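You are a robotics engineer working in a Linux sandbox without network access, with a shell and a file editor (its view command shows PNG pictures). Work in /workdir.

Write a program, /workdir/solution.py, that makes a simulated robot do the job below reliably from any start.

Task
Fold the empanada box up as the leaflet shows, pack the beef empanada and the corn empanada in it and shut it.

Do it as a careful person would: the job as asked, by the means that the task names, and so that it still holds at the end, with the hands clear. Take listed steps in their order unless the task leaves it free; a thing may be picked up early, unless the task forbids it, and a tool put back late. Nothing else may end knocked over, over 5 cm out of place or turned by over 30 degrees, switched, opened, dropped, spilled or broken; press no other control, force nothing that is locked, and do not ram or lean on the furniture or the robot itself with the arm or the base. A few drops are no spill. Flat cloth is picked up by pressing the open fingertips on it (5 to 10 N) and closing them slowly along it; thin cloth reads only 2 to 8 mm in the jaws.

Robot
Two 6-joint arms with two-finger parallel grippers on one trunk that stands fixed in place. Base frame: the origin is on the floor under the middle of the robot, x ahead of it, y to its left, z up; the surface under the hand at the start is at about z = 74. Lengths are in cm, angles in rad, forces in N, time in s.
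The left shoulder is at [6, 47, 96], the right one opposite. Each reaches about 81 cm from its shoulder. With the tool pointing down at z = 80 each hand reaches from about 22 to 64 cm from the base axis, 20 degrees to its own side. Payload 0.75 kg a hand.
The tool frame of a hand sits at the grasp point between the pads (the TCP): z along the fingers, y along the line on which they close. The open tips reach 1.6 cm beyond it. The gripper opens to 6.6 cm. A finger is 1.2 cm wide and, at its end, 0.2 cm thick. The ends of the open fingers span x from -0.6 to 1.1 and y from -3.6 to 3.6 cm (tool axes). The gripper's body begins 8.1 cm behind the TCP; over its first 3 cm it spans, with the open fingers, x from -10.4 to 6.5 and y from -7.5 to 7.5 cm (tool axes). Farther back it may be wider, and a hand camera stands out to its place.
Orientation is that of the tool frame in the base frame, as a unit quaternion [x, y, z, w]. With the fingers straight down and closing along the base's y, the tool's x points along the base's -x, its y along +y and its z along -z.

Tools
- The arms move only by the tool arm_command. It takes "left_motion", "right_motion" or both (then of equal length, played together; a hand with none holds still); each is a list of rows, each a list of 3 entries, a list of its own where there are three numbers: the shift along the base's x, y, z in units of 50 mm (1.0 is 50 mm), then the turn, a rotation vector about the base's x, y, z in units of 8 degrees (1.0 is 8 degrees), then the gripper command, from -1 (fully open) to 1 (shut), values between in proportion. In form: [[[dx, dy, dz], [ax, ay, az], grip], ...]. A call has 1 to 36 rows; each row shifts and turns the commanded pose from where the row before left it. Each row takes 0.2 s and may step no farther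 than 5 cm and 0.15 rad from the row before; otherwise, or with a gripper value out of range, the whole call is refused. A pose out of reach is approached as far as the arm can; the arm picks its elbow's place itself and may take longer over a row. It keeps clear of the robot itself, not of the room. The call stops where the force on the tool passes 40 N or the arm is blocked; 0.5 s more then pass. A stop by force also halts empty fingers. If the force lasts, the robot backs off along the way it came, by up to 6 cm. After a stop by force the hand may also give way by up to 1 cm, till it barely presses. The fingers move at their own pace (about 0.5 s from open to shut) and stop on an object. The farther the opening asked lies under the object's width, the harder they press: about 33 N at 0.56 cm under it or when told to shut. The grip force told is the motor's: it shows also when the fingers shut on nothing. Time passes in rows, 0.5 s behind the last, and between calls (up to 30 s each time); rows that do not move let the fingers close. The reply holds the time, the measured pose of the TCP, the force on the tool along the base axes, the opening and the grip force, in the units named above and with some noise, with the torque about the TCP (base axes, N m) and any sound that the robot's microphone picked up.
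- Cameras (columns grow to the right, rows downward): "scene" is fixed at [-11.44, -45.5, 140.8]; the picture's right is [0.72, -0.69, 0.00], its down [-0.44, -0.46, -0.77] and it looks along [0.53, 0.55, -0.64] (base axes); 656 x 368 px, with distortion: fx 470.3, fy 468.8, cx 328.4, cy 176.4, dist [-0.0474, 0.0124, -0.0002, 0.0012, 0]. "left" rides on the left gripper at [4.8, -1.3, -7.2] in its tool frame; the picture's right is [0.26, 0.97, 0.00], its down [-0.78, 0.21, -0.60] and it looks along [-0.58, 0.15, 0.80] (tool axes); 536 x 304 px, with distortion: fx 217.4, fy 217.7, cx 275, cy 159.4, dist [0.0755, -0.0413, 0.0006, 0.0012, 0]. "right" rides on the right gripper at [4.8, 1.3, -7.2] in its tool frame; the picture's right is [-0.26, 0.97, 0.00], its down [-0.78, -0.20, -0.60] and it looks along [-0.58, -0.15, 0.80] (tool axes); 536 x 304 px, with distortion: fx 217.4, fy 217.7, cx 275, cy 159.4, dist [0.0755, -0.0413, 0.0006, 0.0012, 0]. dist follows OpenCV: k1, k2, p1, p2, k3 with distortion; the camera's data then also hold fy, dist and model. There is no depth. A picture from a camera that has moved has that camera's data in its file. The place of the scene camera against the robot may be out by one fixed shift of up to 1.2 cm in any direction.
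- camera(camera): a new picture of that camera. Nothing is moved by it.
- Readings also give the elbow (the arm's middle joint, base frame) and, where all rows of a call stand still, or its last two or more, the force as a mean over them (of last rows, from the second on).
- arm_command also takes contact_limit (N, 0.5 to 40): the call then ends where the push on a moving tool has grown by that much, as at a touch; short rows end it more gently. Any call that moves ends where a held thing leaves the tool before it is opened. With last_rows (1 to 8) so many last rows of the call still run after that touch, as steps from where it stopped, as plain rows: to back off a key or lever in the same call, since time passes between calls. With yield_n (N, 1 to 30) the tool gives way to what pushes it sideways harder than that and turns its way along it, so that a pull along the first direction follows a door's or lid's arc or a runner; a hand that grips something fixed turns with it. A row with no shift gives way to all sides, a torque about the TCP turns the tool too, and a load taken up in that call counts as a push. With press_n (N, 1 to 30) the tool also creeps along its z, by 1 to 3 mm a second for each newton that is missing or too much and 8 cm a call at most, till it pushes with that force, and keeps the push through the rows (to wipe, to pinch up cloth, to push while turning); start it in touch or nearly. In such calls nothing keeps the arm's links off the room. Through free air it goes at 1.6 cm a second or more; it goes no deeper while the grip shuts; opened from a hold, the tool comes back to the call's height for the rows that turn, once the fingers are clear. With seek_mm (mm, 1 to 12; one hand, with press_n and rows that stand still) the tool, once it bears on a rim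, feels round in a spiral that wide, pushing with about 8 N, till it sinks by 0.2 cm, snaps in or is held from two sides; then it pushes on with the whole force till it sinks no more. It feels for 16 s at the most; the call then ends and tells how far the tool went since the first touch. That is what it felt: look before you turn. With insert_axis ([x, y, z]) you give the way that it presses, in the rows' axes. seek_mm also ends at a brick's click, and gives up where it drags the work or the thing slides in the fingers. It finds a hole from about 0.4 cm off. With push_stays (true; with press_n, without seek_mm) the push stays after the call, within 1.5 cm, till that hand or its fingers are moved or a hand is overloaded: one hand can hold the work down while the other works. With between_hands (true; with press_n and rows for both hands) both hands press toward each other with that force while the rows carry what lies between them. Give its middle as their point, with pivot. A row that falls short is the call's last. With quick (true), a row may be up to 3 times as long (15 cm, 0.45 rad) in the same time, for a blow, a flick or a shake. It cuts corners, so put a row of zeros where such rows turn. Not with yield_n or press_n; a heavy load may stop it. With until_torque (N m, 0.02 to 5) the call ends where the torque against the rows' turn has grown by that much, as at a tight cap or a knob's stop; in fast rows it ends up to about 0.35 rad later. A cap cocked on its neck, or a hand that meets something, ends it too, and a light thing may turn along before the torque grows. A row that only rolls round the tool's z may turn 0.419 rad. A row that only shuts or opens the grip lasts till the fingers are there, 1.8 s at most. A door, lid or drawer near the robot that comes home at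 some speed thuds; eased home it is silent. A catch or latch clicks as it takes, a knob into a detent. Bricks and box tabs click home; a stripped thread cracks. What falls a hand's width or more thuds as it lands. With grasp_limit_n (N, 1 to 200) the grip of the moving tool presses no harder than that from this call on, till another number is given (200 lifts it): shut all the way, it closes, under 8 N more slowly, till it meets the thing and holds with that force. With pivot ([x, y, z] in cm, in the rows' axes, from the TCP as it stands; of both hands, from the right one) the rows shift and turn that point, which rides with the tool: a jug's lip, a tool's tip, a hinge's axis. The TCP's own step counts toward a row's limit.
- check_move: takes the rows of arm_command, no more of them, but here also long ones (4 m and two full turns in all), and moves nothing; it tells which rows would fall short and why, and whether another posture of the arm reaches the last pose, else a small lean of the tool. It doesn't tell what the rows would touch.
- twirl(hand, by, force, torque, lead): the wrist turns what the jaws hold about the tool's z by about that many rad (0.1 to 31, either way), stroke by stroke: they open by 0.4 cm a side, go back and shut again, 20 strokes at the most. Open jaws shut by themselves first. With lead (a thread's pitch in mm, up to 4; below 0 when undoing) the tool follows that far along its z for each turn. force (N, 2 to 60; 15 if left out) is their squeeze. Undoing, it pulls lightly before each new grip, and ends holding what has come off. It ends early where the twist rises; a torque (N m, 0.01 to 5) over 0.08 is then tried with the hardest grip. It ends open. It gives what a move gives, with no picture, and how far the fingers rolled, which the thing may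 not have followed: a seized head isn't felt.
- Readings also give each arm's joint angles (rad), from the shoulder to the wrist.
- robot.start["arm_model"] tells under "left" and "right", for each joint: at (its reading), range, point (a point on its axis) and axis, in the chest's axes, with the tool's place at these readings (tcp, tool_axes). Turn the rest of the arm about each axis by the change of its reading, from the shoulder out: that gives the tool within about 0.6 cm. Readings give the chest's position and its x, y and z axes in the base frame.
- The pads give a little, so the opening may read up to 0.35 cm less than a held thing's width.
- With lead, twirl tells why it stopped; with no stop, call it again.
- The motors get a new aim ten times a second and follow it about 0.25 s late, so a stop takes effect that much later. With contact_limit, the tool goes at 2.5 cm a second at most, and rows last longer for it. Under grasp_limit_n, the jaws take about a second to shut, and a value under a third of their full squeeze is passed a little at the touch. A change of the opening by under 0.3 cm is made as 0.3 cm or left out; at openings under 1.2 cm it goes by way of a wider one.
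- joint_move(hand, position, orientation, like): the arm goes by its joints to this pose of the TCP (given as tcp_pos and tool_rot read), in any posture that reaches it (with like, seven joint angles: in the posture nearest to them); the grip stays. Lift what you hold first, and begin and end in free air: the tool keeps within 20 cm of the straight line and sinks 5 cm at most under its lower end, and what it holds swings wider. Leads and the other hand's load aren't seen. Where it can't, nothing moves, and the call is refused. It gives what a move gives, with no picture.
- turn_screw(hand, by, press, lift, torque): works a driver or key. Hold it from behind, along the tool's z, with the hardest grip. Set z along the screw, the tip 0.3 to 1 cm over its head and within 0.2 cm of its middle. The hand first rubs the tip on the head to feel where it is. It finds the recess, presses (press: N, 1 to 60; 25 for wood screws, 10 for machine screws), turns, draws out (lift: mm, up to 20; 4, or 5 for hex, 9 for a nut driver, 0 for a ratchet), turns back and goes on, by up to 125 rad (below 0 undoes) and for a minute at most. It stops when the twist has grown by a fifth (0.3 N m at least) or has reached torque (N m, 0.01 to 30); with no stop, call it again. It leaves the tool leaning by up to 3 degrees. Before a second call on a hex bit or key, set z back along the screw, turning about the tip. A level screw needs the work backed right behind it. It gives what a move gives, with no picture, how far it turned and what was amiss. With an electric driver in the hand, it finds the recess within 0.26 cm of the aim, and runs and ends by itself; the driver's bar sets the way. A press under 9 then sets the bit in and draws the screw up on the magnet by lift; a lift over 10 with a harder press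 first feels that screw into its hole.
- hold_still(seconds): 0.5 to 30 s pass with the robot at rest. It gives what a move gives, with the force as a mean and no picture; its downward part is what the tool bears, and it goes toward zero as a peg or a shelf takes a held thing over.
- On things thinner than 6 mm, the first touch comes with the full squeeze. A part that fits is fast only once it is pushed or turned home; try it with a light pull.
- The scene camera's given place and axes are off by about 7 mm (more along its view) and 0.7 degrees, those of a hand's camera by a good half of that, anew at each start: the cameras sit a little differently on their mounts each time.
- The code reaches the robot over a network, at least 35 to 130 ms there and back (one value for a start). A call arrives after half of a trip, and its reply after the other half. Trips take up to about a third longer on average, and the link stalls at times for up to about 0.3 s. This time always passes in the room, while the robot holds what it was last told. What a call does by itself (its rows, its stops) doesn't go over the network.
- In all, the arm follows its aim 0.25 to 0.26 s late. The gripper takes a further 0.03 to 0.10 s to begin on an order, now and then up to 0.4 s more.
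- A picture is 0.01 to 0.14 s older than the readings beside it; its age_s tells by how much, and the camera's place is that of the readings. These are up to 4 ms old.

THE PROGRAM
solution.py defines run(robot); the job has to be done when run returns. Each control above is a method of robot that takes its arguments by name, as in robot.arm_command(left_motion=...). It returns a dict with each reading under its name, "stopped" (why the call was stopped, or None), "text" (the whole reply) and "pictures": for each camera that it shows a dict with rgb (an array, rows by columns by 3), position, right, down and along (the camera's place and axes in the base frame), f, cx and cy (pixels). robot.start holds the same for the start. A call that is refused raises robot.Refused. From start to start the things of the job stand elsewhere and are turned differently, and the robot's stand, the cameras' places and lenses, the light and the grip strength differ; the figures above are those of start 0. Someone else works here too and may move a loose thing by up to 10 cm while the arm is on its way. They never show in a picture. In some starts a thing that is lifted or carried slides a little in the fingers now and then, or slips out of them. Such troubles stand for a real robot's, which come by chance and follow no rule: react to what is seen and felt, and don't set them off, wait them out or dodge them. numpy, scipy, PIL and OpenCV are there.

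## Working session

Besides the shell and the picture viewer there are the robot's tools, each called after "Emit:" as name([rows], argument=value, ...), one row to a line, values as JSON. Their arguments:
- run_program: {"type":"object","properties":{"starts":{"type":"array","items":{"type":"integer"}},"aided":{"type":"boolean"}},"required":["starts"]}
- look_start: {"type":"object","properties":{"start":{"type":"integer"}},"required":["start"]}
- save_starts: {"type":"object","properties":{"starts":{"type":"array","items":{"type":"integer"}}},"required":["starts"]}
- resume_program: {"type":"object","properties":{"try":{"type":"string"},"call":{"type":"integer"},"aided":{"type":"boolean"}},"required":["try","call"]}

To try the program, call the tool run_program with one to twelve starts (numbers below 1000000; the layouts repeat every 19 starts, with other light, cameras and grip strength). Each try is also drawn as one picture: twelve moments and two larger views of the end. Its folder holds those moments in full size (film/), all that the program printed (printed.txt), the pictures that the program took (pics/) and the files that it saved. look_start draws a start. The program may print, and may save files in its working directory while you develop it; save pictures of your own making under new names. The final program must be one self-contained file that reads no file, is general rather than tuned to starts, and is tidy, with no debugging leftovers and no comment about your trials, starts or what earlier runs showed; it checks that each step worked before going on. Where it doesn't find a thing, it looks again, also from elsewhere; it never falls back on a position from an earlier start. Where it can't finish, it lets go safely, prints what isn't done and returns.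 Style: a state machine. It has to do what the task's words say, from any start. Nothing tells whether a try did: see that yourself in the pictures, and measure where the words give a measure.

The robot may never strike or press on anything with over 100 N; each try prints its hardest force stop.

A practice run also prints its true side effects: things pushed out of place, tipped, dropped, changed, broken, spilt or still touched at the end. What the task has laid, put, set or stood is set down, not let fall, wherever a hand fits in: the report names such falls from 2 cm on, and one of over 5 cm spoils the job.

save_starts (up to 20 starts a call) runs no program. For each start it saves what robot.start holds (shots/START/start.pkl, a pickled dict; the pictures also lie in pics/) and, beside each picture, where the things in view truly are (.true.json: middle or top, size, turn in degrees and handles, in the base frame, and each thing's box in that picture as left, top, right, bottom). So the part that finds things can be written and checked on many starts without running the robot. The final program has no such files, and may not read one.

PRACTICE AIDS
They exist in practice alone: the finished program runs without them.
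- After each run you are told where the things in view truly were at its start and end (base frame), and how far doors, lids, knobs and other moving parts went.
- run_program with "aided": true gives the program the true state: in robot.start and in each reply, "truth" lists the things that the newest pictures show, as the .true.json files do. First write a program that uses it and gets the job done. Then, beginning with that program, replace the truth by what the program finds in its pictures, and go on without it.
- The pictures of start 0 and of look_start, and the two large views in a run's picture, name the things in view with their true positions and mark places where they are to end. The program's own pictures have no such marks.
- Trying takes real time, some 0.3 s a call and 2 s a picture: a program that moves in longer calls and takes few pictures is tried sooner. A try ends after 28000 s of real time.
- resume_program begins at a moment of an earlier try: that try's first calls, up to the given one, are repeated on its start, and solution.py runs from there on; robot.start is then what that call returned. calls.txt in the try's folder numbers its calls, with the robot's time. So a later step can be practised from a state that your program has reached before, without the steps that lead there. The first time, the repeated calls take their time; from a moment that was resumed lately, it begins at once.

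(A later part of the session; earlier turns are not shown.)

```bash
cd /workdir && wc -l src/*.py && cat src/f_steps.py
```

```text
   236 src/a_geom.py
   322 src/b_vision.py
   277 src/c_motion.py
    96 src/d_room.py
   154 src/e_plan.py
   649 src/f_steps.py
   343 src/g_look.py
   149 src/h_move.py
   157 src/i_pack.py
   235 src/j_main.py
  2618 total


# ---------------------------------------------------------------- folding

TRAY_FLAT = ('floor', 'front', 'top', 'inner', 'back')
CREASING = 20
LIFTED_FLAP = (1, 32)  # lifting the lid leaves its flap straight or buckled


def with_angle(angles, name, degrees):
    return np.where(np.arange(COUNT) == INDEX[name], rad(degrees), angles)


def with_stand(angles, back, slope):
    """The angles with the back wall at one angle and the lid at a slope against the table."""
    return with_angle(with_angle(angles, 'back', back), 'lid', slope - back)


def lying_flat(angles, names):
    """Those of these panels that lie on the table."""
    return [name for name in names if np.abs(angles[MOVED_BY[INDEX[name]]]).sum() < rad(6)]


class EdgeLift(Job):
    """Carries a flat panel's edge up on a leaning fingertip."""

    PUSH, CARRY, GAP = 9.0, 40, OPEN

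    def __init__(self, name, width, places, leans, skews=(0, -30, 30)):
        i = INDEX[name]
        self.name, self.width, self.hinge, self.out, self.axis = name, width, HINGE[i], OUT[i], AXIS[i]
        self.ways = [(place, skew, side, lean) for place in places for skew in skews for side in (1, -1)
                     for lean in leans]

    def like(self, way):
        return -abs(way[1]) / 150 - way[3] / 150

    def load(self, way, spots):
        return self.PUSH * np.abs((spots - self.hinge) @ self.axis - way[0])

    def tool(self, way):
        """The tool's axes, and the leading corner of its lower fingertip."""
        _, skew, side, lean = way[:4]
        out = turn_z(rad(skew)) @ self.out
        R = tool_axes(leaning(-out, lean), side * out)
        return R, finger(side, self.GAP) - 0.5 * EX * np.sign(np.round(R[:, 0] @ self.out, 3))

    def at(self, way, out, height):
        return self.hinge + way[0] * self.axis + out * self.out + (height - HALF) * UP

    def along(self, degrees):
        return np.cos(rad(degrees)) * self.out + np.sin(rad(degrees)) * UP

    def on(self, way, degrees, radius, under=0.0):
        return self.hinge + way[0] * self.axis + radius * self.along(degrees) - under * self.along(degrees + 90)

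    def hover(self, way):
        R, pivot = self.tool(way)
        return self.at(way, self.width + 0.7, 4.0), R, pivot, self.GAP

    def touch_down(self, rig, arm, way):
        """Set the fingertip on the table outside the edge; returns the height that it reads there."""
        R, pivot = self.tool(way)
        landing = self.at(way, self.width + 0.6, 0)
        path = rig.path(arm).to(landing + 0.7 * UP, R, pivot, self.GAP)
        rig.play(path.to(landing, push=-4 * UP, step=0.25).to(rows=1))
        return rig.on_box(arm.point(pivot))[2] * UP

    def lift_edge(self, rig, arm, holder, way):
        """Press on the edge and carry it up far enough to leave a lasting bend; returns the table's level."""
        level = self.touch_down(rig, arm, way)
        path = rig.path(arm).to(self.at(way, self.width, 0) + level, push=-self.PUSH * self.out - 2 * UP, rows=6)
        for height in np.concatenate([np.arange(1, 7) * 0.07, np.arange(0.7, rad(self.CARRY) * self.width, 0.35)]):
            degrees = deg(height / self.width)
            path.put(self.on(way, degrees, self.width, HALF) + level, path.R, push=-self.PUSH * self.along(degrees)
                     + min(self.PUSH / 4, 6 * height - 2) * self.along(degrees + 90))
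        rig.play(path, rig.path(holder).to(rows=2).to(push=self.press + (self.PUSH - 5) * self.out, rows=4))
        return level

    def take_edge(self, rig, arm, holder, way, point, R, raised):
        """Lift the edge unless it is `raised`, get a finger under it and grip at `point`; returns the table's level."""
        level = ZERO
        for attempt in range(4):
            if attempt or not raised:
                level = self.lift_edge(rig, arm, holder, way)
                rig.play(rig.path(arm).to(self.on(way, 0.6 * self.CARRY, self.width + 0.6), push=ZERO, rows=4)
                         .to(self.at(way, self.width + 0.9, 0.5), step=1.0), rig.path(holder).to(push=self.press, rows=4))
            path = rig.path(arm).to(self.at(way, self.width + 0.9, 0.5), R, finger(way[2]))
            path.to(self.at(way, self.width - 0.9, 0.55), rows=3).to(point, pivot=TIP, gap=4.0, rows=3)
            rig.play(path.to(gap=0, rows=4).to(rows=2))
            if arm.holds_card():
                return level
            rig.play(rig.path(arm).to(gap=OPEN, rows=2).to(*EdgeLift.hover(self, way)))
        raise Trouble('the edge did not come up')


class SideStart(EdgeLift):
    """Gets a side off the table: lifts the tip of one of its ears, grips that and pulls the side up by it."""

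    PUSH, CARRY, RAISE = 7.0, 45, 42

    def __init__(self, ear, angles):
        super().__init__(ear, WIDTH[INDEX[ear]], (0,), (14, 26), (0, -25, 25))
        self.ways = [(*way, slant) for way in self.ways for slant in (0, 14, 28)]
        self.side = PARENT[INDEX[ear]]
        self.outcome = {NAMES[self.side]: 11, ear: 9}
        panels = ('floor', 'back', 'lid') if 'back' in ear else ('floor', 'front')
        self.prepare(holds_on(panels, standing_points(angles, with_angle(angles, NAMES[self.side], self.RAISE))))

    def like(self, way):
        return super().like(way) - way[4] / 200

    def load(self, way, spots):
        return np.maximum(super().load(way, spots), np.interp(spots @ self.out, (-7, 5, 11, 14), (144, 0, 30, 75)))

    def grip(self, way, raised=0.0):
        """The fingertips' place and the tool's axes on the ear, with the side at this angle."""
        slope, swing = 90 - max(way[3], 33), turn(rad(raised) * AXIS[self.side])
        fingers = -np.cos(rad(way[4])) * self.along(slope) - np.sin(rad(way[4])) * OUT[self.side]
        return (HINGE[self.side] + swing @ (self.on(way, slope, 2.6) - HINGE[self.side]),
                swing @ tool_axes(fingers, -way[2] * self.along(slope + 90)))

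    def flatten(self, way, out, height):
        return self.at(way, out, height) - 0.8 * OUT[self.side], self.tool(way)[0], TIP, 0

    def keys(self, way):
        (R, pivot), (point, axes) = self.tool(way), self.grip(way, 15)
        return tool_keys([(self.at(way, self.width + 1, 0), R, pivot, OPEN), (self.on(way, self.CARRY, self.width), R, pivot, OPEN),
                          *((*self.grip(way, raised), TIP, 3) for raised in np.linspace(0, self.RAISE, 4)),
                          (point - 4.5 * axes[:, 2], axes, TIP, 3), self.flatten(way, 3.7, 0.35)])

    def perform(self, rig, arm, holder, way):
        self.take_edge(rig, arm, holder, way, *self.grip(way), rig.belief.angle(self.name) > 12)
        path = rig.path(arm)
        for raised in (*np.linspace(5, self.RAISE, 7), self.RAISE, self.RAISE, 30, 22, 15):
            point, R = self.grip(way, raised)
            tangent = unit(np.cross(AXIS[self.side], point - HINGE[self.side]))
            path.put(point, R, push=min(4.5, raised / 3) * tangent)
        rig.play(path)
        path = rig.path(arm).to(gap=3.0, push=ZERO, rows=3).by(-4.5 * R[:, 2])
        path.to(*self.flatten(way, 2.8, 5)).to(*self.flatten(way, 3.0, 1.6), step=1.2)
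        rig.play(path.to(*self.flatten(way, 3.7, 0.35), push=-7 * UP, rows=4).to(rows=2))
        rig.wait(CREASING / 2)
        rig.play(rig.path(arm).by(4 * UP, push=ZERO))


class Fold(EdgeLift):
    """Gets a finger under a side that has been started and folds it over, so that it springs back to upright."""

    OVER = 136

    def __init__(self, name, angles):
        super().__init__(name, WIDTH[INDEX[name]], (-5.7, 0, 5.7), (22,))
        self.outcome, self.watched = {name: 82}, [name]
        self.bent_end = np.sign(angles[INDEX['back ear' + name[-1]]] - angles[INDEX['front ear' + name[-1]]])
        self.prepare(holds_on(lying_flat(angles, ('floor', 'front', 'back', 'lid')),
                              standing_points(*(with_angle(angles, name, a) for a in (30, 90, self.OVER)))))

    def load(self, way, spots):
        y, pushed = spots[:, 1], self.at(way, 0, 0)[1]
        tipping = np.select([y > 12.15, y > 7.65, y < -7.65], [12.15 - pushed, 7.65 - pushed, pushed + 7.65])
        pinning_ear = (y * self.bent_end > 1) & (y < 13)
        return np.max([0.7 * super().load(way, spots), 10 * tipping, 100 * pinning_ear], 0)

    def keys(self, way):
        R, pivot = self.tool(way)
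        points = (self.at(way, self.width + 0.8, 0), self.on(way, 70, self.width + 2),
                  self.on(way, self.OVER, self.width - 1, 0.3))
        return [(point - R @ pivot, R, OPEN) for point in points]

    def perform(self, rig, arm, holder, way):
        level = self.touch_down(rig, arm, way)
        radius = self.width - 1.1

        def sweep(path, angles):
            for degrees in angles:
                path.put(self.on(way, degrees, radius + np.interp(degrees, (15, 60), (0.6, 0)), 0.2), path.R,
                         push=(2 + 8 * (degrees / 176)**2) * self.along(degrees + 90))
            return path

        path = rig.path(arm).to(self.at(way, self.width - 0.5, 0.1) + level, push=-2 * self.out, rows=6)
        rig.play(sweep(path, [7, 12, *np.linspace(19, self.OVER, 14)]).to(rows=2))
        rig.wait(CREASING)
        path = sweep(rig.path(arm), np.linspace(self.OVER - 10, 100, 4))
        rig.play(path.to(self.on(way, 65, radius + 0.5, 0.3), push=ZERO, rows=3).by(4 * UP))


class Twist(Job):
    """Grips a panel that stands free and twists it round its crease.

    The fingertips go to `spot` of the flat blank; they point along `down`, slanted toward the crease.
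    The closing jaws themselves bend the panel as far as FROM.
    """

    FROM, LOOSE = 0, 3.0

    def __init__(self, name, angles, spot, down, slants, holds):
        self.name, self.angles, self.spot, self.down = name, angles, vec(*spot, HALF), down
        self.outcome, self.watched = {name: 0.59 * self.OVER}, [name]
        self.now = max(deg(angles[INDEX[name]]), self.FROM)
        self.sweep = (self.now, (self.now + self.OVER) / 2, 0.6 * self.OVER, self.OVER)
        self.ways = [(slant, side) for slant in slants for side in (1, -1)]
        self.prepare(holds_on(lying_flat(angles, holds), standing_points(*map(self.state, self.sweep))))

    def state(self, degrees):
        return with_angle(self.angles, self.name, degrees)

    def like(self, way):
        return -abs(way[0] - self.ways[0][0]) / 100

    def load(self, way, spots):
        return 2 * norm(spots - self.grip(way, 90)[0], axis=1)

    def grip(self, way, degrees):
        """The fingertips' place and the tool's axes with the panel at this angle."""
        (slant, side), i = way, INDEX[self.name]
        R, t = panel_frames(self.state(degrees))
        fingers = np.cos(rad(slant)) * self.down - np.sin(rad(slant)) * OUT[i]
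        return R[i] @ self.spot + t[i], R[i] @ tool_axes(fingers, side * UP)

    def hover(self, way):
        point, R = self.grip(way, self.now)
        return point - 5 * R[:, 2], R, TIP, OPEN

    def keys(self, way):
        grips = [self.hover(way)[:2], *(self.grip(way, a) for a in self.sweep), self.leave(way)]
        return [(point - R @ TIP, R, 3) for point, R in grips]

    def leave(self, way):
        point, R = self.grip(way, 0.6 * self.OVER)
        return point - 5 * R[:, 2], R

    def perform(self, rig, arm, holder, way):
        def turning(start, end):
            path = rig.path(arm)
            for degrees in np.linspace(start, end, 2 + int(abs(end - start) / 7))[1:]:
                path.put(*self.grip(way, degrees))
            return path

        point, R = self.grip(way, self.now)
        rig.play(rig.path(arm).to(point - 3.5 * R[:, 2], R, TIP).to(point, step=1.2).to(gap=0, rows=5).to(rows=2))
        if not arm.holds_card():
            raise Trouble(f'the {self.name} is not in the fingers')
        rig.play(turning(self.now, self.OVER), holding=True)
        rig.wait(CREASING)
        rig.play(turning(self.OVER, 0.6 * self.OVER).to(gap=self.LOOSE, rows=4).to(*self.leave(way), step=1.5))


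class Ear(Twist):
    """Folds an ear of a standing side in: a front one to spring against its wall, a back one to stand square."""

    def __init__(self, name, angles):
        self.OVER, high, out = (122, 1.9, 2.9) if 'front' in name else (150, 2.7, 3.7)
        i, side = INDEX[name], PARENT[INDEX[name]]
        spot = HINGE[side] + HINGE[i, 1] * EY + high * OUT[side] + out * OUT[i]
        super().__init__(name, with_angle(angles, NAMES[side], 87), spot[:2], -OUT[side], (0, 15, -15),
                         TRAY_FLAT + ('lid',))


class WingTwist(Twist):
    """Bends a wing of the raised lid."""

    FROM, OVER = 32, 128

    def __init__(self, name, angles):
        super().__init__(name, angles, (9.2 * OUT[INDEX[name], 0], 22.3), -EY, (45, 33, 57), ('floor',))
        self.watched += ['lid', 'flap']


class FlapTwist(Job):
    """Grips the flap of the raised lid, bends it, and draws the back wall up by it.

    A stop is the back wall's angle, the lid's slope and the flap's angle; the hand rests at every other one.
    """

    STOPS = ((0, 25, 65), (0, 14, 100), (0, 50, 35), (78, 85, 22), (40, 76, 28))

    name, outcome, watched = 'flap', {'back': 24, 'lid': 39, 'flap': 34}, ('back', 'lid')

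    def __init__(self, angles):
        self.angles = angles
        back, lid, flap = deg(angles[[INDEX['back'], INDEX['lid'], INDEX['flap']]])
        self.stops = vec((back, back + lid, min(max(flap, 25), 45)), *self.STOPS)
        self.ways = [(slant, side) for slant in (0, 18, -18) for side in (1, -1)]
        self.prepare(holds_on(['floor'], standing_points(*map(self.state, self.stops))))

    def state(self, stop):
        return with_angle(with_stand(self.angles, *stop[:2]), 'flap', stop[2])

    def like(self, way):
        return -abs(way[0]) / 100

    def load(self, way, spots):
        return 2 * norm(spots - self.grip(way, self.STOPS[1])[0], axis=1)

    def grip(self, way, stop, off=0.0):
        R, t = (part[INDEX['flap']] for part in panel_frames(self.state(stop)))
        tool = R @ tool_axes(turn_z(rad(way[0])) @ -EY, way[1] * UP)
        return R @ vec(0, 27.8, HALF) + t - off * tool[:, 2], tool, TIP

    def hover(self, way):
        return *self.grip(way, self.stops[0], 5), OPEN

    def keys(self, way):
        grips = [self.hover(way)[:3], *(self.grip(way, stop) for stop in self.stops), self.grip(way, self.stops[-1], 3.6)]
        return [(point - R @ pivot, R, 3) for point, R, pivot in grips]

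    def perform(self, rig, arm, holder, way):
        rig.play(rig.path(arm).to(*self.grip(way, self.stops[0]), step=1.2).to(gap=0, rows=5).to(rows=2))
        if not arm.holds_card():
            raise Trouble('the flap is not in the fingers')
        for number, (start, end) in enumerate(zip(self.stops, self.stops[1:])):
< truncated lines 325-359 >
...   R, t = (part[INDEX['lid']] for part in panel_frames(self.raised(raised)))
        point = vec(HINGE[i, 0], 21.9 + higher, -behind) - inside * OUT[i]
        gap = gap * (gap > 2)
        return R @ point + t, R @ turn(-rad(roll) * AXIS[i]) @ tool_axes(-EY, side * UP), finger(-side, gap), gap

    def hover(self, way):
        return self.pose(way, self.ENTER[0])

    def keys(self, way):
        return tool_keys(self.pose(way, stop) for stop in self.ENTER + self.CLOSE + self.LEAVE)

    def follow(self, rig, arm, way, stops):
        path = rig.path(arm)
        for start, end in zip(stops, stops[1:]):
            for stop in np.linspace(start, end, 5)[1:]:
                path.to(*self.pose(way, stop), step=1.2)
        return path

    def perform(self, rig, arm, holder, way):
        rig.play(self.follow(rig, arm, way, self.ENTER))
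        rig.play(self.follow(rig, arm, way, self.ENTER[-1:] + self.CLOSE))
        rig.wait(1)
        rig.play(self.follow(rig, arm, way, self.CLOSE[-1:] + self.LEAVE))


class Backing:
    """Shut fingers that stand against the front wall. A stop is their tips' y and z and the tool's lean."""

    entry, gap, force = vec(0, -2, 3), 0, 0

    def __init__(self, roll, stops):
        self.roll, self.lean = roll, 20 * (roll % 180 > 0)
        self.spot, self.R, self.pivot, _ = self.pose(*stops[0])
        self.keys = tool_keys(self.pose(*stop) for stop in stops)

    def pose(self, y, z, lean):
        R = tool_axes(leaning(EY, lean), EX) @ turn_z(rad(self.roll))
        return vec(0, y, z), R, TIP + np.sign(R[1]) * (np.abs(R[1]) > 0.2) * (0.5, 0.2, 0), 0


class FromBehind(Job):
    """One hand backs the front wall; the other's upper finger makes a stroke from behind the lid.

    A stop of the stroke is that fingertip's y and z, the tool's lean and the jaws' gap.
    """

    ways, watched, home, close_looks = (1, -1), ('lid', 'back'), vec(35, 9, 0), False

    def __init__(self, stops, backing):
        self.stops = stops
        self.prepare([Backing(roll, backing) for roll in (0, 180, 45, -45, 90, -90)])

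    def load(self, way, spots):
        return np.zeros(len(spots))

    def behind(self, side, y, z, lean, gap=OPEN):
        return vec(0, y, z), tool_axes(leaning(-EY, lean), side * UP), finger(side, gap + 0.4), gap

    def hover(self, way):
        return self.behind(way, *self.stops[0])

    def keys(self, way):
        return tool_keys(self.behind(way, *stop) for stop in self.stops)

    def stroke(self, path, way, stops, **options):
        for stop in stops:
            path.to(*self.behind(way, *stop), **options)
        return path


class BackWall(FromBehind):
    """Shut fingers go in under the back wall and push it upright; it springs back half way."""

    name, outcome = 'back', {'back': 39, 'lid': 39}
    RAISE = ((10.4, 1.7, 40, 0), (9.3, 2.8, 37, 0), (8.2, 3.6, 35, 0))

    def __init__(self, angles):
        clear = standing_points(angles)[:, 1].max() + 2
        super().__init__(((clear + 1.5, 9, 36, 0), (clear, 1.2, 42, 0), (12.2, 0.9, 42, 0), *self.RAISE), [(-7.6, 3.8, 40)])

    def perform(self, rig, arm, holder, way):
        rig.play(self.stroke(rig.path(arm), way, self.stops[1:3], step=0.9))
        rig.play(self.stroke(rig.path(arm), way, self.RAISE, push=-4 * EY, step=0.4).to(rows=6),
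                 rig.path(holder).to(push=3 * EY, rows=4))
        path = self.stroke(rig.path(arm), way, [(13.5, 2.5, 38, 0)], push=ZERO, step=0.6)
        rig.play(path.to(*self.hover(way), step=1.5), rig.path(holder).to(push=ZERO, rows=4))


class Shut(FromBehind):
    """Strokes the lid over, tucks the flap in with the hand that backed the front wall, and presses the lid home.

    The stroke begins low, so that the back wall is up before the wings pass the ears. It ends with the lower finger
    behind the back wall. The tucking fingers draw back from under the flap while the lid is pressed on them.
    """

    name, outcome = 'shutting', {'back': 88, 'lid': 94, 'flap': 86}
    STROKE = ((13.0, 4.7, 33), (10.6, 4.9, 33), (8.6, 5.5, 33), (6.8, 6.0, 33), (4.5, 6.2, 33), (2.4, 6.0, 33))
    GIVING, PRESSING, LOWER, HOME = (2.1, 6.6, 35), (1.8, 5.9, 25), (1.8, 5.4, 25), (1.4, 4.7, 15)
    READY, TUCKED = (-10.8, 5.3, 24), (-6.0, 5.3, 24)

    def __init__(self, angles):
        clear = max(standing_points(angles)[:, 1].max() + 3, 15)
        super().__init__(((clear, 9, 35), *self.STROKE, self.LOWER, self.HOME), [(-8.0, 2.2, 40), self.READY, self.TUCKED])

    def perform(self, rig, arm, holder, way):
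        ready, tucked = self.taken.pose(*self.READY), self.taken.pose(*self.TUCKED)
        rig.play(self.stroke(rig.path(arm), way, self.STROKE, step=0.5))
        rig.play(rig.path(holder).by(-3 * EY).to(*ready, step=1.0))
        rig.play(rig.path(holder).to(*tucked, push=3 * EY, rows=14),
                 self.stroke(rig.path(arm).to(rows=3), way, [self.GIVING], push=-2 * EY, rows=9))
        rig.play(self.stroke(rig.path(arm), way, [self.PRESSING], push=-2 * EY - 4 * UP, step=0.25))
        rig.play(rig.path(holder).to(*ready, push=ZERO, step=0.4),
                 self.stroke(rig.path(arm), way, [self.LOWER], push=-4 * UP, rows=4))
        rig.play(self.stroke(rig.path(arm), way, [self.HOME], step=0.25))
        rig.wait(CREASING)
        rig.play(rig.path(arm).by(vec(0, 2, 4.5), push=ZERO, rows=8))


class LidLift(EdgeLift):
    """Lifts the lid by the flap's edge and creases it, so that it stands up."""

    PUSH, CARRY, OVER = 5.0, 32, 110
    outcome, watched = {'lid': 52}, ('lid', 'back', 'flap')

    def __init__(self, angles):
        super().__init__('lid', 17.88, (-3.5, 0, 3.5), (22,), (0,))
        self.prepare(holds_on(['floor'], standing_points(angles, with_angle(angles, 'lid', self.OVER))))

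    def under(self, way, degrees):
        radius, lean = np.interp(degrees, (self.CARRY, 55, self.OVER), (self.width, 16.2, 15.6)), np.interp(degrees, (self.CARRY, 55), (22, 40))
        return (self.on(way, degrees, radius, HALF), *self.tool((*way[:3], lean)))

    def keys(self, way):
        stops = [(self.at(way, self.width + 1, 0), *self.tool(way)), *(self.under(way, a) for a in (10, 21, 32, 55, 80, self.OVER))]
        R, pivot = stops[-1][1:]
        stops += [(self.on(way, 36, 15.8, HALF) - back * R[:, 2], R, pivot) for back in (0, 6)]
        return tool_keys((*stop, OPEN) for stop in stops)

    def perform(self, rig, arm, holder, way):
        self.lift_edge(rig, arm, holder, way)
        path = rig.path(arm)
        for degrees in (36, 40, 45, 50, 55):
            path.to(*self.under(way, degrees), push=-np.interp(degrees, (32, 55), (4, 0)) * self.along(degrees))
        rig.play(path, rig.path(holder).to(push=self.press, rows=4))
        path = rig.path(arm)
        for degrees in np.linspace(60, self.OVER, 11):
            path.to(*self.under(way, degrees))
        rig.play(path)
        rig.wait(CREASING)
        path = rig.path(arm)
        for degrees in np.linspace(self.OVER - 5, 36, 16):
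            path.to(self.on(way, degrees, 15.8, HALF))
        rig.play(path.to(rows=3).by(-6 * path.R[:, 2]))


class FrontJob(EdgeLift):
    """Works on the front wall from outside, while the other hand holds the floor from behind."""

    def __init__(self, name, width, lean, angles):
        super().__init__('top', width, (0,), (lean,), (0,))
        self.name, self.front = name, deg(angles[INDEX['front']])
        self.slope = deg(angles[MOVED_BY[INDEX['inner']]].sum())
        lid = 0.85 * deg(angles[INDEX['lid']])  # a raised lid gives way
        self.prepare(holds_from_behind(standing_points(with_angle(angles, 'lid', lid))))

    def load(self, way, spots):
        return np.maximum(super().load(way, spots), 10 + 14 * spots[:, 1])

    def axes(self, way, lean):
        return tool_axes(leaning(EY, lean), way[2] * self.out)


class TopCrease(FrontJob):
    """Creases the top of the front wall.

    The inner wall is gripped and drawn up till it is in line with the front wall. The pads then take hold across the
    inner wall's crease and keep that flat, so that twisting them bends the other one.
    A stop is the front wall's angle and the inner wall's slope.
    """

    PUSH, CARRY = 11.0, 50
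    IN_LINE, BENT, OVER, LOOSE = (70, 70), (66, 102), (2, 126), (16, 92)
    outcome, watched = {'front': 20, 'top': 68, 'inner': 8}, ('front', 'top')

    def __init__(self, angles):
        super().__init__('top', 5.02, 22, angles)

    def flat(self):
        return bool(self.front < 12 and self.slope < 50)

    def first(self):
        return self.front, np.clip(self.slope, 57, 125)

    def grip(self, way, stop, depth=0.0):
        """The fingertips' place and the tool's axes; at depth 1 the pads cover the inner wall's crease."""
        front, slope = stop
        reach = (1 - depth) * (0.7 * self.along(front) + 1.9 * self.along(slope)) + depth * 0.05 * self.along(slope)
        return HINGE[INDEX['front']] + WIDTH[INDEX['front']] * self.along(front) + reach, self.axes(way, 90 - slope)

    def clear(self, way, stop):
        point, R = self.grip(way, stop)
        return point - 4 * R[:, 2], R, TIP, OPEN

    def hover(self, way):
        return super().hover(way) if self.flat() else self.clear(way, self.first())

    def keys(self, way):
        stops = [self.hover(way), (*self.grip(way, self.first()), TIP, 4), (*self.grip(way, self.IN_LINE), TIP, 2),
                 *((*self.grip(way, stop, 1), TIP, 0) for stop in (self.BENT, self.OVER)), self.clear(way, self.LOOSE)]
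        return tool_keys([(self.at(way, self.width + 1, 0), *self.tool(way), OPEN)] * self.flat() + stops)

    def lead(self, rig, arm, way, stops, depth, level, push=0.0):
        path = rig.path(arm)
        for start, end in zip(stops, stops[1:]):
            for stop in np.linspace(start, end, 2 + int(np.abs(vec(end) - start).max() / 6))[1:]:
                point, R = self.grip(way, stop, depth)
                path.put(point + level, R, push=push * self.along(stop[0] + 90))
        return path

    def perform(self, rig, arm, holder, way):
        level, (point, R) = ZERO, self.grip(way, self.first())
        if self.flat():
            level = self.take_edge(rig, arm, holder, way, point, R, self.slope > 15)
        else:
            rig.play(rig.path(arm).to(point, R, step=1.2).to(gap=0, rows=5).to(rows=2))
        if not arm.holds_card():
            raise Trouble('the inner wall is not in the fingers')
        rig.play(self.lead(rig, arm, way, (self.first(), self.IN_LINE), 0, level, 2.0), holding=True)
        point, R = self.grip(way, self.IN_LINE, 1)
        path = rig.path(arm).to(gap=2.3, push=ZERO, rows=3).to(point + level, R, step=0.5)
        rig.play(path.to(rows=1).to(gap=0, rows=4).to(rows=2))
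        if not arm.holds_card():
            raise Trouble('the wall\'s top is not in the fingers')
        rig.play(self.lead(rig, arm, way, (self.IN_LINE, self.BENT, self.OVER), 1, level), holding=True)
        rig.wait(CREASING)
        path = self.lead(rig, arm, way, (self.OVER, self.LOOSE), 1, level).to(gap=3.0, rows=4)
        rig.play(path.to(*self.clear(way, self.LOOSE)[:2], step=1.2))


class FrontRoll(FrontJob):
    """Raises the front wall, curls the inner wall over the ears and pinches it till its tabs click home."""

    GAP = 0
    SPRUNG = {'front': 48, 'top': 66, 'inner': 30}
    LATCHED = {'front': 89, 'top': 84, 'inner': 96, 'side+': 89, 'side-': 89, 'front ear+': 90, 'front ear-': 90}
    watched = ('front', 'top', 'inner')
    # the outer fingertip's way: how far inside the front crease and how high, and the tool's lean
    RISE = ((-6.2, 0.3, 38), (-3.8, 0.4, 38), (-3.3, 1.9, 38), (-2.0, 3.1, 40), (-0.1, 3.4, 42))
    # the inner wall's slopes; it is let up in between, so that the ears slip back against the front wall
    CURL = ((148, 160, 168, 175), (165, 158, 158), (168, 176, 182), (170, 162, 162), (172, 180, 186), (192, 200),
            (208, 218, 228, 236, 242))
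    PINCH, SHUT_WALL = vec(0, -7.3, 0.55), (0.7, 1.1)

    def __init__(self, angles):
        self.rise = self.RISE[2 * int(angles[INDEX['front']] > rad(36)):]
        super().__init__('front', 3.8, 38, angles)

    def stop(self, way, inside, height, lean):
        return vec(0, HINGE[INDEX['front'], 1] + inside, height), self.axes(way, lean), finger(way[2]), OPEN

    def astride(self, way):
        """Where the open fingers are ready to go down on both sides of the inner wall."""
        point, R, pivot, gap = self.stop(way, *self.rise[0])
        return point - 5.5 * R[:, 2], R, pivot, gap

    def curl(self, way, slope):
        """The inner fingertip near the inner wall's edge, with that wall at a slope and the outer tip on the front."""
        radius, lean = np.interp(slope, (200, 245), (3.5, 3.9)), np.interp(slope, (150, 180, 220), (42, 21, 0))
        tip = vec(0, -6.97, 4.68) + radius * self.along(slope) + HALF * self.along(slope - 90)
        gap = (tip[1] + 7.85) / np.cos(rad(lean))
        return tip, self.axes(way, lean), finger(-way[2], gap), gap

    def keys(self, way):
        return tool_keys([(self.at(way, self.width + 0.6, 0), *self.tool(way), 0), self.astride(way),
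                          *(self.stop(way, *stop) for stop in self.rise[::2]), self.curl(way, 245)])

    def perform(self, rig, arm, holder, way):
        level, clicks = self.touch_down(rig, arm, way), rig.clicks
        rig.belief.expect_angles(self.SPRUNG)
        path = rig.path(arm).to(*self.astride(way)[:3], push=ZERO, step=1.5).to(gap=OPEN, rows=3)
        for stop in self.rise:
            point, R, pivot, gap = self.stop(way, *stop)
            push = 3.5 * unit(np.cross(self.axis, point - HINGE[INDEX['front']])) * (stop != self.rise[0])
            path.to(point + level, R, pivot, gap, push, step=0.7, rows=3)
        rig.play(path)
        for slopes in self.CURL:
            path = rig.path(arm)
            for slope in slopes:
                point, R, pivot, gap = self.curl(way, slope)
                push = vec(0, np.interp(slope, (160, 190), (3.5, 1.5)), -np.interp(slope, (160, 185, 200, 246), (0, 3, 7, 3)))
                path.to(point + level, R, pivot, gap, push, rows=3)
            rig.play(path)
        rig.play(rig.path(arm).to(vec(0, -7.9, self.PINCH[2]) + level, pivot=finger(way[2], 3.3), gap=3.3, push=EY, rows=5))
        for lean in (0, 4, -5) * 4:
            rig.play(rig.path(arm).to(self.PINCH + level, self.axes(way, lean), TIP, 0, rows=4).to(rows=2))
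            if rig.clicks > clicks or arm.holds_card():
                break
        pinched = self.SHUT_WALL[0] < arm.opening < self.SHUT_WALL[1]
        rig.play(rig.path(arm).to(self.PINCH + level + 0.4 * UP, self.axes(way, 0), gap=3.0, push=ZERO, rows=3))
        if pinched or rig.clicks > clicks:
            rig.belief.expect_angles(self.LATCHED, 0.5)
            self.watched = ['front']
        rig.play(rig.path(arm).to(vec(0, -8.3, 1.2), pivot=finger(way[2]), gap=OPEN, rows=4).by(6 * UP, step=1.5))
```

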